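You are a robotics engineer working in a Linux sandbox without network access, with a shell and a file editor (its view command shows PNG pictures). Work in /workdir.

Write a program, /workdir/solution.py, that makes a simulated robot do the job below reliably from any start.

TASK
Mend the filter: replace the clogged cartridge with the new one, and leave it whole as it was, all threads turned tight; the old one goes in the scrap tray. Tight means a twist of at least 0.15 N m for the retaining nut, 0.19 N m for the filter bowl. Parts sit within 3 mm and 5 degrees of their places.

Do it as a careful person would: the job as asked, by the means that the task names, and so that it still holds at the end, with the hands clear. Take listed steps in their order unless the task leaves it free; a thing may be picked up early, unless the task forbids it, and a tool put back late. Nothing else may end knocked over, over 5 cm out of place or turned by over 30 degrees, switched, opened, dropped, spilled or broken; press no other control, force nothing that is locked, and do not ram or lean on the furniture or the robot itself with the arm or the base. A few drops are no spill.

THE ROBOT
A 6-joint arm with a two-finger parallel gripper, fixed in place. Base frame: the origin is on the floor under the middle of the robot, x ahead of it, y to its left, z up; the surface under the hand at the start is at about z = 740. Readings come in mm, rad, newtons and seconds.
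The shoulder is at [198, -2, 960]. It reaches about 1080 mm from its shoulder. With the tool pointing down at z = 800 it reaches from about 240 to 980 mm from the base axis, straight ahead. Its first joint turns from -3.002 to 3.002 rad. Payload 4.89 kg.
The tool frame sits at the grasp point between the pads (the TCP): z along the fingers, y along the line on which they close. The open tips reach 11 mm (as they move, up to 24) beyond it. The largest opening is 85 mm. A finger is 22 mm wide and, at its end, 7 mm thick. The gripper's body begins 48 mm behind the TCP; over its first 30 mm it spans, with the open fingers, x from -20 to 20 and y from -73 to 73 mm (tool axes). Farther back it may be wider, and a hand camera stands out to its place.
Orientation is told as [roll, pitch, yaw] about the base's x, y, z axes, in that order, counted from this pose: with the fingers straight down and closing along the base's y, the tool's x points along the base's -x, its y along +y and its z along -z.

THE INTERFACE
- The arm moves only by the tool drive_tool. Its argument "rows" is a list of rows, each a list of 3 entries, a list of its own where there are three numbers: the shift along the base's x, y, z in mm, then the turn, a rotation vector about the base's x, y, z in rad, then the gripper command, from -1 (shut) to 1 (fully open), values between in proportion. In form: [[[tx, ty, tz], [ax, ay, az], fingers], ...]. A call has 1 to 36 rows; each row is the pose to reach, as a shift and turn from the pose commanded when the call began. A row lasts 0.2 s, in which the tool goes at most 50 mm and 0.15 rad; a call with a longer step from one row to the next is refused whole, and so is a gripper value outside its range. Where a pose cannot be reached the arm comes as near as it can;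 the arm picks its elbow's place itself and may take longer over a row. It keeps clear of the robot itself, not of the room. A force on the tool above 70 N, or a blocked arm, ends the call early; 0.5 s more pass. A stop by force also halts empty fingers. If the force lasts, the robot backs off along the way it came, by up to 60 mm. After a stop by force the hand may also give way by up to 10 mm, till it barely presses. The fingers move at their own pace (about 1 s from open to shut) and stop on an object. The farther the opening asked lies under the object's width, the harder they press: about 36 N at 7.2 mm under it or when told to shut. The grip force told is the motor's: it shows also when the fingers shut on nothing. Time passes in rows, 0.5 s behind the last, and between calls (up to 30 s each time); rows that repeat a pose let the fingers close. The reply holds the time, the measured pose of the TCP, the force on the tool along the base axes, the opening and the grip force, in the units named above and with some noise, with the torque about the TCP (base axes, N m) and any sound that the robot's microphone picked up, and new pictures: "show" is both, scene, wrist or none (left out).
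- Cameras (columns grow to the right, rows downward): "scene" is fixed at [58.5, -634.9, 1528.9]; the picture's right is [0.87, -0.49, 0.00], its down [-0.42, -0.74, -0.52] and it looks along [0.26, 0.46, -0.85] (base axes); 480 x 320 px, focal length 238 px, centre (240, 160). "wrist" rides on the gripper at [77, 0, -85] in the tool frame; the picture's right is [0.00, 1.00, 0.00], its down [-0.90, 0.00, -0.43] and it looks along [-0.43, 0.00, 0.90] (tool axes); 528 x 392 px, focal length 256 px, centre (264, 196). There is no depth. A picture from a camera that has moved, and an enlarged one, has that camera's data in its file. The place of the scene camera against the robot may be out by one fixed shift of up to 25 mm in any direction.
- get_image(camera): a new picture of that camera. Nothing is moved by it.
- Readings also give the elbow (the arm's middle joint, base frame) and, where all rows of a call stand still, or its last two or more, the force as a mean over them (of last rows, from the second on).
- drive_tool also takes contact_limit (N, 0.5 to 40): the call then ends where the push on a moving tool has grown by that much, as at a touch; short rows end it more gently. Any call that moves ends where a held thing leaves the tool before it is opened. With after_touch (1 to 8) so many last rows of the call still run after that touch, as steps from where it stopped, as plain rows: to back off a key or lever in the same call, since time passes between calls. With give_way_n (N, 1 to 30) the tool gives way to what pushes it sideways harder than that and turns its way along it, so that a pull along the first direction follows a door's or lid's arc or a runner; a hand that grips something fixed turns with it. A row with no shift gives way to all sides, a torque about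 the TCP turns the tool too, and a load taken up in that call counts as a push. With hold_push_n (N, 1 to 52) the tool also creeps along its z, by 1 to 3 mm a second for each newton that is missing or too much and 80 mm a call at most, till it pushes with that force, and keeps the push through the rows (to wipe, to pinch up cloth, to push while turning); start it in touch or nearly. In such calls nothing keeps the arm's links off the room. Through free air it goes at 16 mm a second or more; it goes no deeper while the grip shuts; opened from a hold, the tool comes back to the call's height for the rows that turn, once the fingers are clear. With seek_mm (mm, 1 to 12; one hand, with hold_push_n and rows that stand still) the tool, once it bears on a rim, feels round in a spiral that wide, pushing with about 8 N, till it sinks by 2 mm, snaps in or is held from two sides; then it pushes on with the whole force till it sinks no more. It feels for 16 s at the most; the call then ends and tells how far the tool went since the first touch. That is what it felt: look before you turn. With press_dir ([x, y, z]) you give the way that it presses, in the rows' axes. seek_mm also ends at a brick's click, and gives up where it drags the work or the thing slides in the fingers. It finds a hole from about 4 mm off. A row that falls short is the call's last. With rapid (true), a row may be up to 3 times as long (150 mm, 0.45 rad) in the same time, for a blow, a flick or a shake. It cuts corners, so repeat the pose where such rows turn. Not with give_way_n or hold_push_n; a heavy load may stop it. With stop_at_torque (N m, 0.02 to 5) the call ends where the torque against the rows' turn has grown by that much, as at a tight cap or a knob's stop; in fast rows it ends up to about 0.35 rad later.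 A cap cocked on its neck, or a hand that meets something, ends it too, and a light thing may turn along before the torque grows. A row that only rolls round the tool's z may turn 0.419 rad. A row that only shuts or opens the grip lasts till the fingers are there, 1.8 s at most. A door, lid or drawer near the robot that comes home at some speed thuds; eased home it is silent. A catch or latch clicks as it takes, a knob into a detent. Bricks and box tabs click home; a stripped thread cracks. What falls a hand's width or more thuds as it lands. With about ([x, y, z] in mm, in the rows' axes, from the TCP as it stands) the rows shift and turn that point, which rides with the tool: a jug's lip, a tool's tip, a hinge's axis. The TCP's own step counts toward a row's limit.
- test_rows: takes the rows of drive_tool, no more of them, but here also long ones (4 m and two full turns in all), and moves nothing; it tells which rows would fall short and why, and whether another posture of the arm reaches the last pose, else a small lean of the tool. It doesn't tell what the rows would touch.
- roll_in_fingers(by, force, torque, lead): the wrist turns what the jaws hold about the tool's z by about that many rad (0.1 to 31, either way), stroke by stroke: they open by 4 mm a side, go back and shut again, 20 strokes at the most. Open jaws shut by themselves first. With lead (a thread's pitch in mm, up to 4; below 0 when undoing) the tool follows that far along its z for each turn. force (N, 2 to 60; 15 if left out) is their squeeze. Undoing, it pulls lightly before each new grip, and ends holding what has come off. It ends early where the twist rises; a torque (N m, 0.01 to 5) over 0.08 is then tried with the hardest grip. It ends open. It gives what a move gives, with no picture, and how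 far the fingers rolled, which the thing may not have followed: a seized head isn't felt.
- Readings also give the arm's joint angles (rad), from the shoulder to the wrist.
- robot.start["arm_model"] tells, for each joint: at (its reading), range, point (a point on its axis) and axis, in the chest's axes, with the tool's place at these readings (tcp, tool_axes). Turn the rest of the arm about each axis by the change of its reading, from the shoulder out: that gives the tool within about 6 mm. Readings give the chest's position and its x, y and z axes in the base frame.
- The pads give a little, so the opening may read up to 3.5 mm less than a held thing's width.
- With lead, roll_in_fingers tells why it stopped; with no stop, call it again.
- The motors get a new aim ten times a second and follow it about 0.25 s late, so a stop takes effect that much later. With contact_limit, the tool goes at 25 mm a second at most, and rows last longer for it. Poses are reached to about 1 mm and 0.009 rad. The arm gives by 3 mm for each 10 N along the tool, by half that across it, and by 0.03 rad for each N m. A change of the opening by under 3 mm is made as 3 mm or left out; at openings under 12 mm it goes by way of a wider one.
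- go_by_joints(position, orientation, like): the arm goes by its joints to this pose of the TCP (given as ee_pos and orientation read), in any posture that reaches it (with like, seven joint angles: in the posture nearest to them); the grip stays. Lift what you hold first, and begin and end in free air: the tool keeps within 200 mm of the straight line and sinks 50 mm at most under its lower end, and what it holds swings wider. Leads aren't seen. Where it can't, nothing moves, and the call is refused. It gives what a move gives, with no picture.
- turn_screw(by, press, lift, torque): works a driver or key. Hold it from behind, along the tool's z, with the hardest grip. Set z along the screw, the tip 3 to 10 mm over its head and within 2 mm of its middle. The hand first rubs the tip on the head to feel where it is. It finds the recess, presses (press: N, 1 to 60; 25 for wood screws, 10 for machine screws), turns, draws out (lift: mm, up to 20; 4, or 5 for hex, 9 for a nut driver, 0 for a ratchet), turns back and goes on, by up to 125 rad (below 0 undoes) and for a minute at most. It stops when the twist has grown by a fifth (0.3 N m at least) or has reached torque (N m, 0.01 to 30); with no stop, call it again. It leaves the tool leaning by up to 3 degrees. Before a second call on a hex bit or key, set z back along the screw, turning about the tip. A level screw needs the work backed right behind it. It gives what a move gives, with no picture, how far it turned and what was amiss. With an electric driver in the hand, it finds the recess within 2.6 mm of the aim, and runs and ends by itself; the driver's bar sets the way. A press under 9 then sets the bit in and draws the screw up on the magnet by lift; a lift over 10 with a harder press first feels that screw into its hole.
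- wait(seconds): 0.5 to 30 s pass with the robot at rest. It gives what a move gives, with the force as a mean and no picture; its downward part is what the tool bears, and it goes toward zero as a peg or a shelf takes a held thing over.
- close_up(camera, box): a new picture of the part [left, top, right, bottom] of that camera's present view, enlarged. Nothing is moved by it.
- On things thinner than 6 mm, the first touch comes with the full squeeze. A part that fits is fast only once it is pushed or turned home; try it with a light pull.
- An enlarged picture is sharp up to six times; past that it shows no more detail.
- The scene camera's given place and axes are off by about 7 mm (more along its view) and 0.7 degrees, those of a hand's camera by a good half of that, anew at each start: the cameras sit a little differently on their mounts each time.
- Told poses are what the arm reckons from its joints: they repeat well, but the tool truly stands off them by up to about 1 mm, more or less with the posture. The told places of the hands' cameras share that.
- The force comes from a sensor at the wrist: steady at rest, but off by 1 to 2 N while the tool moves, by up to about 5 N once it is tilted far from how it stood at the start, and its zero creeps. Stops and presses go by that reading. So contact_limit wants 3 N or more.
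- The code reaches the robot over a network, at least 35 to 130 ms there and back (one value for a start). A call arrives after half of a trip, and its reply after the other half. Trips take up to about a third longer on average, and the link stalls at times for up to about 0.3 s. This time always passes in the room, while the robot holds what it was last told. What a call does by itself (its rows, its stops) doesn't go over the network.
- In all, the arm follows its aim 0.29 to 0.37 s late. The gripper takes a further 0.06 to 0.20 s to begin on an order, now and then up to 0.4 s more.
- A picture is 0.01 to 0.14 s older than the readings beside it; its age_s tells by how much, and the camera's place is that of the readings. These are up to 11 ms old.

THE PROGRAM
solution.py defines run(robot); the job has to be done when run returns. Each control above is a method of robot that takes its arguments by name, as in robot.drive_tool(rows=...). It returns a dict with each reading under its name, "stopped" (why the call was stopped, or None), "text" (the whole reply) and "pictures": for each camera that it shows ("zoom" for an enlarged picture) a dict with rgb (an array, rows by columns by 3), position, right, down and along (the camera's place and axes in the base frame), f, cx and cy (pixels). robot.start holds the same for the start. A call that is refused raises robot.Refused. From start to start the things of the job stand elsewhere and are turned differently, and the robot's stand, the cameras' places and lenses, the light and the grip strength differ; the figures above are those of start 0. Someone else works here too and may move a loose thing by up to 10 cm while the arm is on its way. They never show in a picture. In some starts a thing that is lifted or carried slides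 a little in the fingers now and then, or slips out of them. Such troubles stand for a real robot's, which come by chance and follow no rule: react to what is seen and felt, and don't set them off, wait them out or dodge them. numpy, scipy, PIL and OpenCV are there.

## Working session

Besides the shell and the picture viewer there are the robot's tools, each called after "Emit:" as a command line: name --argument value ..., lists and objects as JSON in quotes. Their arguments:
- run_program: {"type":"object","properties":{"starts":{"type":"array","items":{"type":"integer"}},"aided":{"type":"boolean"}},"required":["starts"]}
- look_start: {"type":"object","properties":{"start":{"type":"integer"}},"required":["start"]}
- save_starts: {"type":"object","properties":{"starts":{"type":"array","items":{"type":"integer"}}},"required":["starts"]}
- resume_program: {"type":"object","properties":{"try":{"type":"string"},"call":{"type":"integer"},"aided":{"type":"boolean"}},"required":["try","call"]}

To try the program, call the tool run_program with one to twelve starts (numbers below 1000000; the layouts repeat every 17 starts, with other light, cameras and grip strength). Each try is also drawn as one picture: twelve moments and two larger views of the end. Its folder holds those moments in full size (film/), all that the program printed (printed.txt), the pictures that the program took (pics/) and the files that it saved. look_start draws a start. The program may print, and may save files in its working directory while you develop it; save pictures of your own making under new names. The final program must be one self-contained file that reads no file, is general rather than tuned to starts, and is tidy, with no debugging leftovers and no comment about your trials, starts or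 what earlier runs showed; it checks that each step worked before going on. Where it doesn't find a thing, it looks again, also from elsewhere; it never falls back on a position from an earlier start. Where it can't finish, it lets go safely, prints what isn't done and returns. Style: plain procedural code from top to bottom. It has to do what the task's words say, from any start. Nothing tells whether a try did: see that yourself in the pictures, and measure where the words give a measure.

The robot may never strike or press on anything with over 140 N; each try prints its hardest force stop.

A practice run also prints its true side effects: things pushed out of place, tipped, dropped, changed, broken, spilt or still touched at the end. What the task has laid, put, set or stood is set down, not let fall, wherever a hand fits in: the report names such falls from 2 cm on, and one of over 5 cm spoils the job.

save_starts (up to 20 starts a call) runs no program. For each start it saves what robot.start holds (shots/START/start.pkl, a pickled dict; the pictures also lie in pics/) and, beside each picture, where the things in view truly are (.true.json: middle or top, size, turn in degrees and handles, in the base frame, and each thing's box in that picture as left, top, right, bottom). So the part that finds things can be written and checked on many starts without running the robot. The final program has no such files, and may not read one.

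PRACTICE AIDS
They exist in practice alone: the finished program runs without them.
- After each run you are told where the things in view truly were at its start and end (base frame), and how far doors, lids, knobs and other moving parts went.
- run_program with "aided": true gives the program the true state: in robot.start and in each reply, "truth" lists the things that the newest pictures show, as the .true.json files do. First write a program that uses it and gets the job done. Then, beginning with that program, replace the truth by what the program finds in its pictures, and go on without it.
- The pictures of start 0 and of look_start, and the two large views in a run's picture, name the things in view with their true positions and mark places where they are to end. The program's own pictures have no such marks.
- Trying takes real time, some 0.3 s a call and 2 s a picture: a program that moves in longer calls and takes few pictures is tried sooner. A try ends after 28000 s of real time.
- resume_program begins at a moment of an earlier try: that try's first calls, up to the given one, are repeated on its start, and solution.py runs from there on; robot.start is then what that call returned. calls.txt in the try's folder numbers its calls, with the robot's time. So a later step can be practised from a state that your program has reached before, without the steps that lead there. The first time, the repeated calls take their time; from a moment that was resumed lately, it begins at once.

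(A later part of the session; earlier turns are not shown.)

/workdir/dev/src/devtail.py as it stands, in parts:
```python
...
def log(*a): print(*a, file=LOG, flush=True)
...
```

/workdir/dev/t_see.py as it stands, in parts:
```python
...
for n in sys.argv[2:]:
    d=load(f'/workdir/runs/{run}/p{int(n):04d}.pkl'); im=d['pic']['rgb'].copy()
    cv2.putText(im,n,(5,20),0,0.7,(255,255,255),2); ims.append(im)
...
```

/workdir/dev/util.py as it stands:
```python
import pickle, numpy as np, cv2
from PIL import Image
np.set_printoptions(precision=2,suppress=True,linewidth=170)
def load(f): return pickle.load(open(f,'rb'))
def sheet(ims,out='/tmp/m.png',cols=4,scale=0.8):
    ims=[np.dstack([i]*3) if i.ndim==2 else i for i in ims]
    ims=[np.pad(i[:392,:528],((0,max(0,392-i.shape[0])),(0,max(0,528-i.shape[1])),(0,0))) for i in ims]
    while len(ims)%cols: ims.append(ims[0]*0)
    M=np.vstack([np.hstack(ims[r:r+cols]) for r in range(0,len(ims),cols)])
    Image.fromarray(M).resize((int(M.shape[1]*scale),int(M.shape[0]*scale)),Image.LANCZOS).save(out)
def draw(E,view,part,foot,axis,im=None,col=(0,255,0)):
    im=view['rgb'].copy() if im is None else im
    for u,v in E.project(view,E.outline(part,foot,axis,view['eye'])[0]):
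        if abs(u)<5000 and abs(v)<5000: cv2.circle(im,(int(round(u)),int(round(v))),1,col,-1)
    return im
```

```bash
cd /workdir/runs; f(){ awk -v n="$3" '/FAULT/{c++} c>='$2'{print; if(++k>n) exit}' $1/log.txt | grep -v "< fit\|HELD\|free_hand\|shows_col" | cut -c1-175; }; echo 21; f 025_start21 1 110 | grep -v "TRUTH [^b]"; echo 24;  f 025_start24 2 75 | grep -v "TRUTH [^r]" | tail -22
```

```text
21
FAULT
  39       drive n3 t73.2 p[427.8, -607.9, 984.5] o[0.004, 0.0, -0.932] F[0.2, -0.1, -0.3] Tz0.0 w56.7 g0.0   ['heard: thud']
  40       drive n3 t75.3 p[427.8, -607.9, 984.5] o[0.004, 0.0, -0.932] F[0.1, 0.1, -0.2] Tz0.02 w0.0 g23.6   
         ! park Trouble('the guard slipped out of the fingers')
     ! strip Trouble('the guard slipped out of the fingers')
     > strip guard
       > height_on_filter guard
  41     drive n6 t77.2 p[519.3, -700.2, 935.2] o[-0.003, 0.002, -0.933] F[-0.3, 0.5, -0.1] Tz0.0 w85.2 g0.0   
  42     close_up [166, 106, 377, 262]
       > stand_up guard
         > find guard
  43       drive n8 t79.8 p[427.7, -607.4, 1099.1] o[0.002, 0.002, -0.96] F[0.4, -0.1, -0.1] Tz0.01 w85.2 g0.2   
  44       get_image 
           > examine guard [ 317.39 -641.98  765.1 ]
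  45         drive n8 t82.3 p[316.9, -641.7, 935.4] o[-0.002, 0.0, -1.114] F[0.3, 0.2, 0.1] Tz0.03 w85.2 g0.1   
  46         get_image 
             > resting_pose view [272.31 152.38] guard
  47           close_up [190, 92, 357, 217]
  48           close_up [167, 76, 380, 234]
             < resting_pose  ([ 277.92 -657.85  765.1 ],[0.94 0.34 0.  ])
           < examine  True
         > turning_place guard
         < turning_place  ([ 569.44 -545.46  764.6 ],0.14)
         > pick_up guard
           < roomiest_yaw  0.35
  50       drive n14 t90.1 p[321.6, -641.5, 935.5] o[0.002, 0.0, 0.344] F[-0.3, -0.1, -0.3] Tz0.01 w69.3 g0.1   
  51         drive n24 t96.5 p[321.2, -642.2, 794.9] o[0.002, 0.0, 0.344] F[-0.4, -0.2, -0.1] Tz0.03 w69.3 g0.0 {'contact_limit': 4}  
  52         drive n6 t98.5 p[321.3, -641.9, 770.9] o[0.002, 0.0, 0.344] F[-0.5, 0.4, 0.1] Tz0.02 w69.3 g0.0 {'contact_limit': 4}  
  53       drive n3 t100.2 p[321.3, -641.8, 771.2] o[0.002, 0.0, 0.344] F[-0.5, 0.2, 0.1] Tz0.03 w50.7 g29.3   
  53          TRUTH bowl guard [322.0, -642.0, 766.0] yaw -70.0 tilt 90
  54       drive n11 t103.1 p[321.4, -642.0, 787.2] o[0.002, 0.0, 0.344] F[-0.7, 0.0, -1.1] Tz0.0 w50.7 g29.4 {'contact_limit': 15}  
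  55     drive n13 t106.4 p[321.4, -641.6, 940.6] o[0.002, 0.0, 0.344] F[-0.2, -0.3, -1.0] Tz0.01 w50.7 g29.5   
  56     drive n24 t111.9 p[550.3, -553.0, 941.0] o[0.0, -0.002, -2.749] F[-0.1, -0.1, -0.7] Tz0.01 w50.7 g30.0   
  57     drive n4 t113.4 p[569.3, -545.6, 941.2] o[0.002, 0.005, -3.007] F[-0.4, -0.3, -0.7] Tz0.01 w50.7 g29.4   
         > set_down 
  58         drive n24 t119.8 p[570.0, -545.8, 800.9] o[0.002, 0.005, -3.007] F[-0.2, -0.2, -0.5] Tz0.03 w50.7 g29.4 {'contact_limit': 4}  
  59         drive n5 t121.7 p[569.7, -545.6, 783.6] o[0.002, 0.004, -3.007] F[-0.3, -0.1, -0.5] Tz0.02 w50.7 g30.2 {'contact_limit': 4}  
  60         drive n22 t123.9 p[569.7, -545.3, 771.4] o[0.002, 0.004, -3.007] F[-0.1, 0.0, 0.1] Tz0.04 w50.7 g30.0 {'contact_limit': 4} stopped in row 8: the force on the tool
           < feel_down  31.80
  61       drive n3 t125.6 p[569.7, -545.3, 771.4] o[0.002, 0.004, -3.007] F[-0.5, -0.2, 0.2] Tz0.04 w66.9 g0.1   
  61          TRUTH bowl guard [570.0, -550.0, 766.0] yaw 98.0 tilt 90
  62       drive n7 t127.7 p[569.7, -544.8, 935.6] o[0.002, 0.004, -3.007] F[0.0, -0.1, -0.6] Tz0.01 w66.9 g0.1   
         < set_down  True
         > find guard
           > examine guard [ 569.44 -545.46  765.1 ]
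  63         drive n20 t132.3 p[569.9, -545.2, 935.8] o[0.003, 0.0, -0.768] F[-0.4, -0.1, 0.0] Tz0.01 w84.9 g0.1   
  64         get_image 
             > resting_pose view [264.59 155.2 ] guard
  65           close_up [182, 96, 349, 219]
  66           close_up [160, 79, 371, 236]
             < resting_pose  ([ 524.63 -557.41  765.1 ],[0.99 0.14 0.  ])
           < examine  True
         > turning_place guard
         < turning_place  ([ 569.44 -545.46  764.6 ],0.14)
         > turn_over guard 0.14
  68       drive n9 t139.7 p[570.4, -551.3, 935.4] o[0.005, -0.002, 0.136] F[0.0, 0.0, -0.1] Tz0.0 w68.7 g0.0   
  69       drive n7 t141.8 p[569.8, -550.9, 936.3] o[-0.004, -0.52, 0.138] F[1.2, -0.1, -1.3] Tz0.09 w68.7 g0.1   
  70         drive n24 t147.2 p[570.0, -550.9, 841.6] o[-0.004, -0.52, 0.138] F[1.3, -0.4, -1.6] Tz0.12 w68.7 g0.1 {'contact_limit': 4}  
24
 193         drive n8 t470.1 p[351.8, -573.5, 914.8] o[-0.002, -0.003, -1.018] F[-0.1, -0.7, 0.0] Tz0.01 w84.8 g0.1   
 194         get_image 
             > resting_pose view [263.7  155.15] nut
 195           close_up [220, 121, 311, 189]
 196           close_up [220, 121, 311, 189]
             < resting_pose  ([ 358.62 -570.07  744.15],[-0.6  -0.29  0.74])
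           < examine  True
         > turning_place nut
         < turning_place  ([ 534.46 -355.16  764.8 ],-2.64)
         > pick_up nut
           < roomiest_yaw  0.45
 202       drive n14 t481.7 p[351.6, -573.8, 914.8] o[-0.004, 0.0, 0.455] F[0.2, -0.4, -0.3] Tz0.01 w40.9 g0.0   
 203         drive n24 t488.2 p[351.1, -573.5, 781.2] o[0.0, 0.0, 0.454] F[0.2, -0.3, 0.8] Tz0.01 w41.2 g0.7 {'contact_limit': 4} stopped in row 24: the force on the tool chan
           < feel_down  41.40
         ! pick_up Trouble('something is in the way of the nut')
       ! stand_up Trouble('something is in the way of the nut')
     ! strip Trouble('something is in the way of the nut')
 204   drive n6 t490.1 p[351.2, -573.3, 913.9] o[-0.002, 0.0, 0.454] F[0.1, -0.3, -0.3] Tz-0.02 w40.9 g0.1   
     > strip nut
       > stand_up nut
         > find nut
           > examine nut [ 353.5  -572.56  750.47]
```

```bash
cd /workdir/runs; grep -n -B3 "OutOfReach" 025_start21/log.txt | grep "drive\|> " | cut -c1-200 | head -20;  grep -n "resting_pose view.*bowl" -A2 025_start21/log.txt | grep close_up | head -8; grep "close_up" 025_start26/log.txt | tail -3;  grep "close_up" 025_start29/log.txt | tail -3; grep -B3 "no longer where" 025_start25/log.txt | grep "close_up\|fit"; cd ../dev; cat > t_multi.py <<'E'
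import sys
from util import *
ims=[]
for a in sys.argv[1:]:
    run,ns=a.split(':')
    for n in ns.split(','):
        im=load(f'/workdir/runs/{run}/p{int(n):04d}.pkl')['pic']['rgb'].copy()
        cv2.putText(im,run[-7:]+' '+n,(5,20),0,0.7,(255,255,255),2); ims.append(im)
sheet(ims)
E
```

```text
252-  79         drive n3 t170.0 p[575.3, -550.6, 785.8] o[-0.004, 1.049, 0.136] F[-2.1, -1.5, 3.0] Tz-0.16 w66.3 g0.0   
254-  80         drive n7 t171.5 p[574.0, -549.0, 875.3] o[-0.005, 1.047, 0.138] F[-1.6, -2.2, 3.0] Tz-0.27 w66.3 g0.0   
259-     > free_hand 
260-  81   drive n4 t172.4 p[572.1, -548.0, 895.4] o[-0.007, 1.044, 0.136] F[-2.0, -1.5, 2.4] Tz-0.18 w66.9 g0.0   
262-     > free_hand 
263-  82   drive n4 t173.3 p[570.9, -547.7, 905.8] o[-0.007, 1.037, 0.134] F[-1.7, -1.3, 3.4] Tz-0.17 w66.3 g0.0   
265-     > free_hand 
266-  83   drive n3 t174.2 p[569.9, -546.6, 915.8] o[-0.009, 1.035, 0.136] F[-1.8, -1.8, 2.8] Tz-0.22 w66.3 g0.0   
268-     > free_hand 
269-  84   drive n3 t175.1 p[569.0, -545.7, 924.7] o[-0.009, 1.035, 0.136] F[-1.8, -1.4, 2.4] Tz-0.18 w66.3 g0.0   
462- 145           close_up [184, 78, 350, 202]
513- 151           close_up [184, 77, 352, 201]
564- 157           close_up [182, 78, 350, 202]
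617- 165           close_up [183, 78, 350, 202]
670- 173           close_up [184, 78, 351, 202]
721- 179           close_up [183, 78, 350, 202]
789- 191           close_up [185, 77, 352, 201]
840- 197           close_up [183, 77, 350, 201]
 368           close_up [221, 125, 312, 193]
 375           close_up [221, 125, 312, 193]
 382           close_up [221, 125, 312, 193]
 375           close_up [203, 120, 318, 205]
 384           close_up [210, 130, 302, 198]
 385           close_up [199, 122, 313, 206]
 250       close_up [196, 187, 339, 294]
           < fit baffle (0.28,[ 583.42 -498.22  740.88],[-0.  0.  1.])
 258       close_up [196, 187, 339, 294]
           < fit baffle (0.30,[ 582.98 -498.97  740.39],[-0. -0.  1.])
 266       close_up [196, 187, 339, 294]
           < fit baffle (0.24,[ 584.72 -499.56  740.79],[-0. -0.  1.])
```

```bash
cd /workdir/dev; python3 t_multi.py 025_start21:144,145,146 025_start24:194 025_start26:381,382 025_start29:383,385 025_start25:243,244,250 025_start28:189; grep -B12 -A3 " 382 " ../runs/025_start26/log.txt | grep -v "< fit" | cut -c1-170 | tail -5; tail -22 ../runs/025_start26/log.txt | grep -v "< fit"| cut -c1-170; sed -n 460,490p ../runs/025_start21/log.txt | cut -c1-120; grep -A30 "  244 " ../runs/025_start25/log.txt | cut -c1-170 | head -24
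```

```text
           > examine baffle [483.84 439.2  746.35]
 380         drive n9 t843.8 p[483.2, 439.1, 915.4] o[0.002, 0.0, 0.733] F[0.0, 1.0, 0.0] Tz-0.02 w85.3 g0.1   
 381         get_image 
             > resting_pose view [266.61 160.93] baffle
 382           close_up [221, 125, 312, 193]
 382           close_up [221, 125, 312, 193]
             < resting_pose  ([484.1  438.72 752.  ],[ 0.  0. -1.])
           < examine  True
         > turning_place baffle
         < turning_place  ([475.4  169.89 765.7 ],-0.41)
         > pick_up baffle
           < roomiest_yaw  1.54
 384       drive n9 t849.5 p[484.1, 439.1, 915.3] o[0.004, 0.002, 1.536] F[0.3, 0.6, 0.3] Tz-0.02 w51.3 g0.1   
 385         drive n24 t853.3 p[484.1, 439.3, 848.6] o[0.005, 0.0, 1.534] F[-0.1, 0.9, 1.4] Tz0.0 w51.3 g0.9 {'contact_limit': 4} stopped in row 13: the force on the tool
           < feel_down  107.90
         ! pick_up Trouble('something is in the way of the baffle')
       ! stand_up Trouble('something is in the way of the baffle')
     ! build Trouble('something is in the way of the baffle')
     > withdraw 
 386   drive n4 t854.7 p[483.5, 439.2, 915.1] o[0.004, 0.002, 1.534] F[-0.2, 0.6, -0.5] Tz-0.03 w51.3 g0.1   
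 387   drive n9 t857.2 p[483.6, 439.0, 1040.2] o[0.003, -0.002, 0.733] F[-0.2, 1.0, -0.4] Tz-0.01 w51.3 g0.1   
 144         get_image 
             > resting_pose view [267.13 150.57] bowl
 145           close_up [184, 78, 350, 202]
               < fit bowl (0.25,[ 466.57 -525.18  739.6 ],[0. 0. 1.])
               < fit bowl (0.23,[ 466.59 -525.21  739.6 ],[0. 0. 1.])
               < fit bowl (0.24,[ 466.58 -525.19  739.6 ],[0. 0. 1.])
 146           close_up [109, 35, 427, 270]
               < fit bowl (0.25,[ 447.93 -576.19  761.6 ],[0.92 0.4  0.  ])
               < fit bowl (0.22,[ 454.59 -702.5   761.6 ],[0.75 0.67 0.  ])
               < fit bowl (0.35,[ 498.53 -617.34  761.6 ],[0.95 0.31 0.  ])
               < fit bowl (0.45,[ 546.47 -543.83  761.6 ],[ 0.97 -0.25  0.  ])
               < fit bowl (0.41,[ 627.82 -580.46  761.6 ],[-0.89  0.45  0.  ])
               < fit bowl (0.31,[ 580.79 -617.57  761.6 ],[-0.29  0.96  0.  ])
               < fit bowl (0.41,[ 630.77 -566.27  761.6 ],[-0.97  0.26  0.  ])
               < fit bowl (0.41,[ 630.77 -566.22  761.6 ],[-0.97  0.26  0.  ])
               < fit bowl (0.34,[ 672.64 -539.13  761.6 ],[-0.8 -0.6  0. ])
               < fit bowl (0.51,[ 571.21 -550.24  761.6 ],[-0.39 -0.92  0.  ])
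               < fit bowl (0.34,[ 547.09 -523.44  761.6 ],[ 1.   -0.02  0.  ])
               < fit bowl (0.41,[ 511.51 -620.24  761.6 ],[0.46 0.89 0.  ])
               < fit bowl (0.91,[ 19323.08 -30246.02 -51840.11],[ 0.48 -0.49 -0.73])
               < fit bowl (0.20,[ 476.67 -573.75  799.62],[-0.14  0.13  0.98])
               < fit bowl (0.45,[ 15962.61  -5500.58 -18316.53],[-0.52  0.84  0.16])
               < fit bowl (0.33,[ 484.4  -510.49  858.49],[ 0.53 -0.83 -0.18])
               < fit bowl (0.63,[ 552.88 -544.6   769.01],[ 0.03 -0.02  1.  ])
               < fit bowl (0.20,[ 708.34 -669.    606.38],[ 0.43  0.88 -0.21])
               < fit bowl (0.33,[ 577.3  -664.02  677.46],[ 0.89  0.31 -0.33])
               < fit bowl (0.39,[ 477.62 -581.94  827.42],[ 0.81  0.58 -0.09])
               < fit bowl (0.34,[ 484.53 -576.97  828.31],[0.43 0.59 0.69])
               < fit bowl (0.86,[ 5982.38 -2426.69 -7399.43],[0.94 0.35 0.01])
               < fit bowl (0.66,[ 621.74 -577.31  740.42],[-0.47  0.23  0.85])
               < fit bowl (0.63,[ 552.7  -544.57  769.3 ],[ 0.03 -0.01  1.  ])Traceback (most recent call last):
  File "/workdir/dev/t_multi.py", line 7, in <module>
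    im=load(f'/workdir/runs/{run}/p{int(n):04d}.pkl')['pic']['rgb'].copy()
       ~~~~^^^^^^^^^^^^^^^^^^^^^^^^^^^^^^^^^^^^^^^^^^
  File "/workdir/dev/util.py", line 4, in load
    def load(f): return pickle.load(open(f,'rb'))
                                    ~~~~^^^^^^^^
FileNotFoundError: [Errno 2] No such file or directory: '/workdir/runs/025_start25/p0244.pkl'
```

View /tmp/m.png

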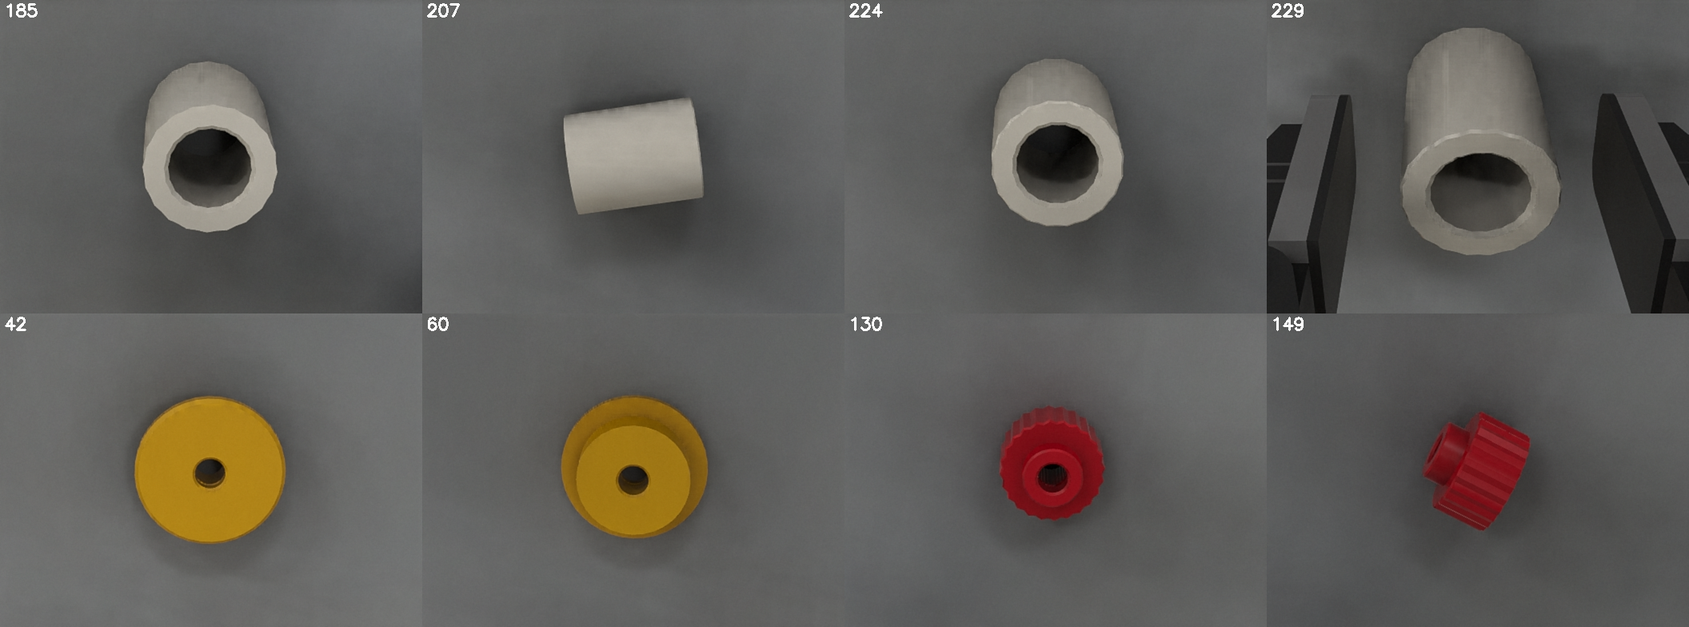

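```bash
cd /workdir/dev; ls ../runs/025_start25/p02[3-5]*.pkl | sed 's/.*p0//' | tr '\n' ' '; python3 t_multi.py 025_start21:144,145,146 025_start24:194 025_start26:381,382 025_start29:383,385 025_start25:245,246,250 025_start28:$(ls ../runs/025_start28/p019*.pkl | head -1 | sed 's/.*p0//;s/.pkl//'); grep -A24 " 245  " ../runs/025_start25/log.txt | cut -c1-150
```

```text
230.pkl 236.pkl 243.pkl 245.pkl 246.pkl 250.pkl 253.pkl 254.pkl 258.pkl  245         get_image 
             > resting_pose view [264.08 153.14] baffle
 246           close_up [219, 120, 311, 188]
               < fit baffle (0.89,[ 589.88 -504.37  740.9 ],[0. 0. 1.])
               < fit baffle (0.88,[ 589.88 -504.37  740.9 ],[0. 0. 1.])
               < fit baffle (0.89,[ 589.88 -504.37  740.9 ],[0. 0. 1.])
               < fit baffle (0.52,[ 588.91 -503.57  752.2 ],[ 0.  0. -1.])
               < fit baffle (0.52,[ 588.91 -503.57  752.2 ],[ 0.  0. -1.])
               < fit baffle (0.53,[ 588.85 -503.52  752.2 ],[ 0.  0. -1.])
             < resting_pose  ([ 589.88 -504.37  740.9 ],[0. 0. 1.])
           < examine  True
       > pick_up baffle
         < roomiest_yaw  -0.31
 247     drive n6 t584.7 p[589.6, -504.1, 915.2] o[0.0, -0.002, -0.309] F[0.4, -0.5, -0.8] Tz0.01 w50.8 g0.1   
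 248       drive n24 t591.1 p[590.0, -504.8, 775.3] o[0.0, -0.002, -0.311] F[0.4, 0.2, -0.1] Tz0.02 w50.8 g0.1 {'contact_limit': 4}  
 249       drive n3 t592.4 p[589.9, -504.9, 769.4] o[0.0, -0.002, -0.311] F[0.6, 0.4, 0.0] Tz0.02 w50.8 g0.0 {'contact_limit': 4}  
         > offset_from_grip baffle
 250       close_up [196, 187, 339, 294]
           < fit baffle (0.28,[ 583.42 -498.22  740.88],[-0.  0.  1.])
       ! pick_up Trouble('the baffle is no longer where it was')
     ! build Trouble('the baffle is no longer where it was')
     > free_hand 
 251   drive n7 t594.9 p[590.0, -504.1, 916.0] o[0.0, -0.002, -0.311] F[0.5, 0.0, -0.5] Tz0.0 w50.8 g0.0   
     > build baffle
       > stand_up baffle
```

View /tmp/m.png

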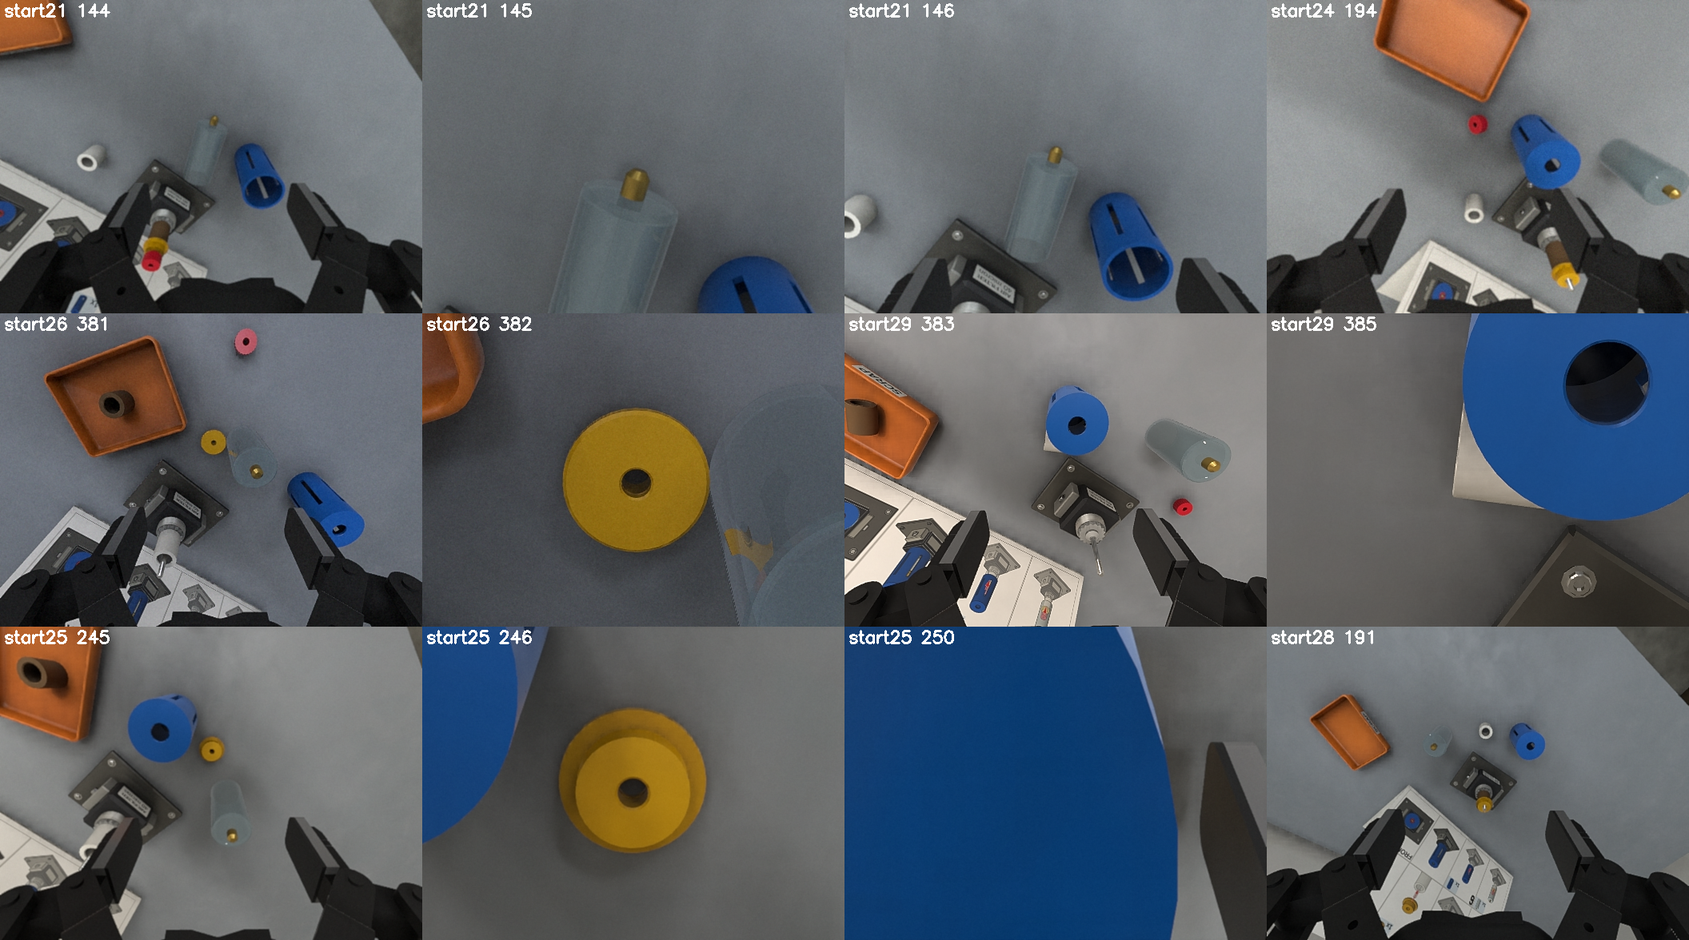

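```bash
cd /workdir/dev; sed -n 270,296p ../runs/025_start21/log.txt | grep -v drive | cut -c1-130; grep -n "ended\|left the tool\|! " ../runs/025_start26/log.txt | head -8 | cut -c1-250;  awk '/FAULT/{c++} c==1' ../runs/025_start26/log.txt | grep -v "< fit\|shows" | sed -n 5,50p | grep -v "TRUTH [^b]" | cut -c1-200
```

```text
     ! free_hand OutOfReach('the arm cannot reach the place')
     > free_hand 
     > strip guard
       > free_hand 
       > stand_up guard
         > find guard
           > examine guard [ 570.2  -551.17  785.6 ]
  87         get_image 
             > resting_pose view [260.29 309.35] guard
  88           close_up [175, 248, 347, 375]
               < fit guard (0.45,[ 567.16 -554.74  739.6 ],[0. 0. 1.])
               < fit guard (0.46,[ 567.22 -554.73  739.6 ],[0. 0. 1.])
               < fit guard (0.45,[ 567.16 -554.72  739.6 ],[0. 0. 1.])
               < fit guard (0.47,[ 567.32 -554.59  831.6 ],[ 0.  0. -1.])
               < fit guard (0.47,[ 567.33 -554.59  831.6 ],[ 0.  0. -1.])
               < fit guard (0.47,[ 567.32 -554.59  831.6 ],[ 0.  0. -1.])
  89           close_up [151, 229, 371, 392]
               < fit guard (0.48,[ 502.9  -544.71  765.1 ],[ 0.99 -0.11  0.  ])
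               < fit guard (0.37,[ 544.31 -571.    765.1 ],[0.65 0.76 0.  ])
               < fit guard (0.30,[ 560.01 -576.56  765.1 ],[0. 1. 0.])
               < fit guard (0.29,[ 559.91 -576.59  765.1 ],[0. 1. 0.])
               < fit guard (0.38,[ 577.51 -574.2   765.1 ],[-0.62  0.78  0.  ])
               < fit guard (0.41,[ 602.06 -620.1   765.1 ],[-0.54  0.84  0.  ])
               < fit guard (0.33,[ 584.83 -557.32  765.1 ],[-1.    0.09  0.  ])
               < fit guard (0.32,[ 604.11 -502.37  765.1 ],[-0.65 -0.76  0.  ])
130:         ! park Trouble('the guard slipped out of the fingers')
131:       ! free_hand Trouble('the guard slipped out of the fingers')
132:     ! strip Trouble('the guard slipped out of the fingers')
183:  57     drive n13 t104.5 p[293.5, 505.9, 942.7] o[-0.002, -0.002, 1.641] F[0.2, -0.1, 0.2] Tz-0.01 w3.2 g1.4  stopped in row 12: the held thing left the tool; the commanded pose is ['heard: thud']
185:       ! stand_up Trouble('the guard slipped out of the fingers')
186:     ! strip Trouble('the guard slipped out of the fingers')
586:       ! take_off Trouble('the baffle slipped out of the fingers')
587:     ! strip Trouble('the baffle slipped out of the fingers')
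  40       drive n3 t74.3 p[560.6, 475.7, 985.7] o[0.0, -0.002, 0.663] F[0.5, 0.0, 0.4] Tz0.01 w0.0 g28.7   
  40          HELD bowl guard [188.93 186.91 190.32] tilt 90
         ! park Trouble('the guard slipped out of the fingers')
       ! free_hand Trouble('the guard slipped out of the fingers')
     ! strip Trouble('the guard slipped out of the fingers')
     > free_hand 
     > strip guard
       > height_on_filter guard
  41     drive n4 t75.8 p[600.2, 469.8, 936.2] o[0.002, 0.002, 0.663] F[-0.1, 0.0, 0.2] Tz0.0 w84.0 g0.0   
  41        TRUTH bowl guard [293.0, 507.0, 766.0] yaw -176.0 tilt 90
  42     close_up [163, 109, 375, 267]
       > free_hand 
       > stand_up guard
         > find guard
  43       drive n7 t78.2 p[560.5, 475.7, 1100.3] o[0.0, 0.002, 0.698] F[-0.1, 0.2, -0.2] Tz-0.02 w85.3 g0.0   
  44       get_image 
           > examine guard [299.11 536.72 766.2 ]
  45         drive n10 t81.0 p[299.0, 536.7, 936.2] o[-0.004, 0.0, 1.063] F[0.1, 0.1, 0.3] Tz0.01 w85.3 g0.1   
  46         get_image 
             > resting_pose view [258.26 129.77] guard
  47           close_up [170, 61, 347, 193]
  48           close_up [146, 44, 371, 211]
             < resting_pose  ([297.  460.6 766.2],[-0.07  1.    0.  ])
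           < examine  True
         > turning_place guard
         < turning_place  ([440.4  589.89 765.7 ],1.83)
         > pick_up guard
           < roomiest_yaw  1.64
  52       drive n7 t88.5 p[293.6, 506.2, 936.4] o[-0.004, -0.002, 1.641] F[-0.1, 1.0, -0.1] Tz0.0 w69.1 g0.0   
  53         drive n24 t94.9 p[293.6, 506.0, 795.0] o[-0.004, 0.0, 1.641] F[0.0, 0.2, 0.4] Tz0.01 w69.1 g0.1 {'contact_limit': 4}  
  54         drive n6 t96.9 p[294.1, 505.9, 772.0] o[-0.004, -0.002, 1.641] F[0.5, -0.3, 0.4] Tz0.01 w69.1 g0.0 {'contact_limit': 4}  
  55       drive n3 t98.5 p[294.1, 505.9, 772.2] o[-0.004, -0.002, 1.641] F[0.2, 0.0, 0.3] Tz0.01 w50.8 g35.3   
  55          TRUTH bowl guard [294.0, 507.0, 766.0] yaw -176.0 tilt 90
  56       drive n11 t101.4 p[294.1, 506.0, 788.1] o[-0.004, -0.002, 1.641] F[0.1, -0.1, -0.6] Tz-0.01 w50.8 g35.0 {'contact_limit': 15}  
  56          HELD bowl guard [ -0.99   0.05 -22.9 ] tilt 90
  57     drive n13 t104.5 p[293.5, 505.9, 942.7] o[-0.002, -0.002, 1.641] F[0.2, -0.1, 0.2] Tz-0.01 w3.2 g1.4  stopped in row 12: the held thing left the tool; the commanded pose is ['heard: thud']
  57        HELD bowl guard [-134.52   -7.63  147.98] tilt 90
       ! stand_up Trouble('the guard slipped out of the fingers')
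     ! strip Trouble('the guard slipped out of the fingers')
     > free_hand 
     > strip guard
       > height_on_filter guard
  58     drive n10 t107.2 p[600.6, 470.3, 936.8] o[-0.003, 0.002, 0.669] F[-0.2, 0.2, -0.1] Tz0.01 w84.8 g0.0   
  59     close_up [163, 108, 375, 266]
       > free_hand 
       > stand_up guard
```

```bash
cd /workdir/runs; python3 - <<'E'
import glob,re,numpy as np
for f in sorted(glob.glob('02[0-5]*/log.txt')):
    last={};out=[];fault=False
    for l in open(f):
        if 'FAULT' in l: fault=True
        m=re.search(r'^ *(\d+) +HELD (.*?) \[(.*)\] tilt (\d+)',l)
        if m:
            n=int(m[1]);v=np.array(m[3].split(),float);p=last.get(m[2])
            prev=p[1] if p and n-p[0]<=2 else (np.zeros(3) if m[4]=='0' and abs(v[2])<60 else v)
            if np.linalg.norm(v-prev)>2.7 and not (p and p[2]!=m[4]): out.append(f'{m[2][:12]}@{n}:{np.round(v-prev)}')
            last[m[2]]=(n,v,m[4])
    if out: print(f[:11],*out[:6])
E
```

```text
020_start16 bowl guard@39:[ 0. -0.  4.]
020_start3/ bowl guard@445:[0. 0. 5.]
021_start15 filter bowl@83:[2. 0. 2.]
021_start23 retaining nu@282:[1. 1. 4.] retaining nu@287:[1. 0. 4.] retaining nu@292:[1. 0. 3.] retaining nu@297:[0. 0. 4.] retaining nu@302:[1. 0. 3.] retaining nu@307:[0. 0. 4.]
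021_start9/ retaining nu@283:[-0.  1.  3.] retaining nu@288:[-1.  0.  3.] retaining nu@293:[-1.  0.  3.] retaining nu@298:[-1.  1.  3.] retaining nu@308:[-1.  1.  3.] retaining nu@318:[-1.  0.  3.]
022_start14 cartridge@251:[-0.  0.  3.] cartridge@555:[ 1. -0. -3.] cartridge@699:[-0. -1.  3.]
023_start14 baffle@27:[8. 0. 0.]
024_start14 baffle@28:[ 9.  0. -1.] retaining nu@88:[-1.  0. -3.] retaining nu@102:[ 2. -1.  4.] bowl guard@266:[14.  0. -7.] bowl guard@283:[-35.   0.  18.]
025_start21 bowl guard@40:[33.  9.  0.] filter bowl@138:[-36.   0.   0.]
025_start26 bowl guard@40:[92. 55. -0.] bowl guard@57:[-134.   -8.  171.] retaining nu@242:[ 1.  0. -4.] baffle@257:[-0. -0. 29.]
```

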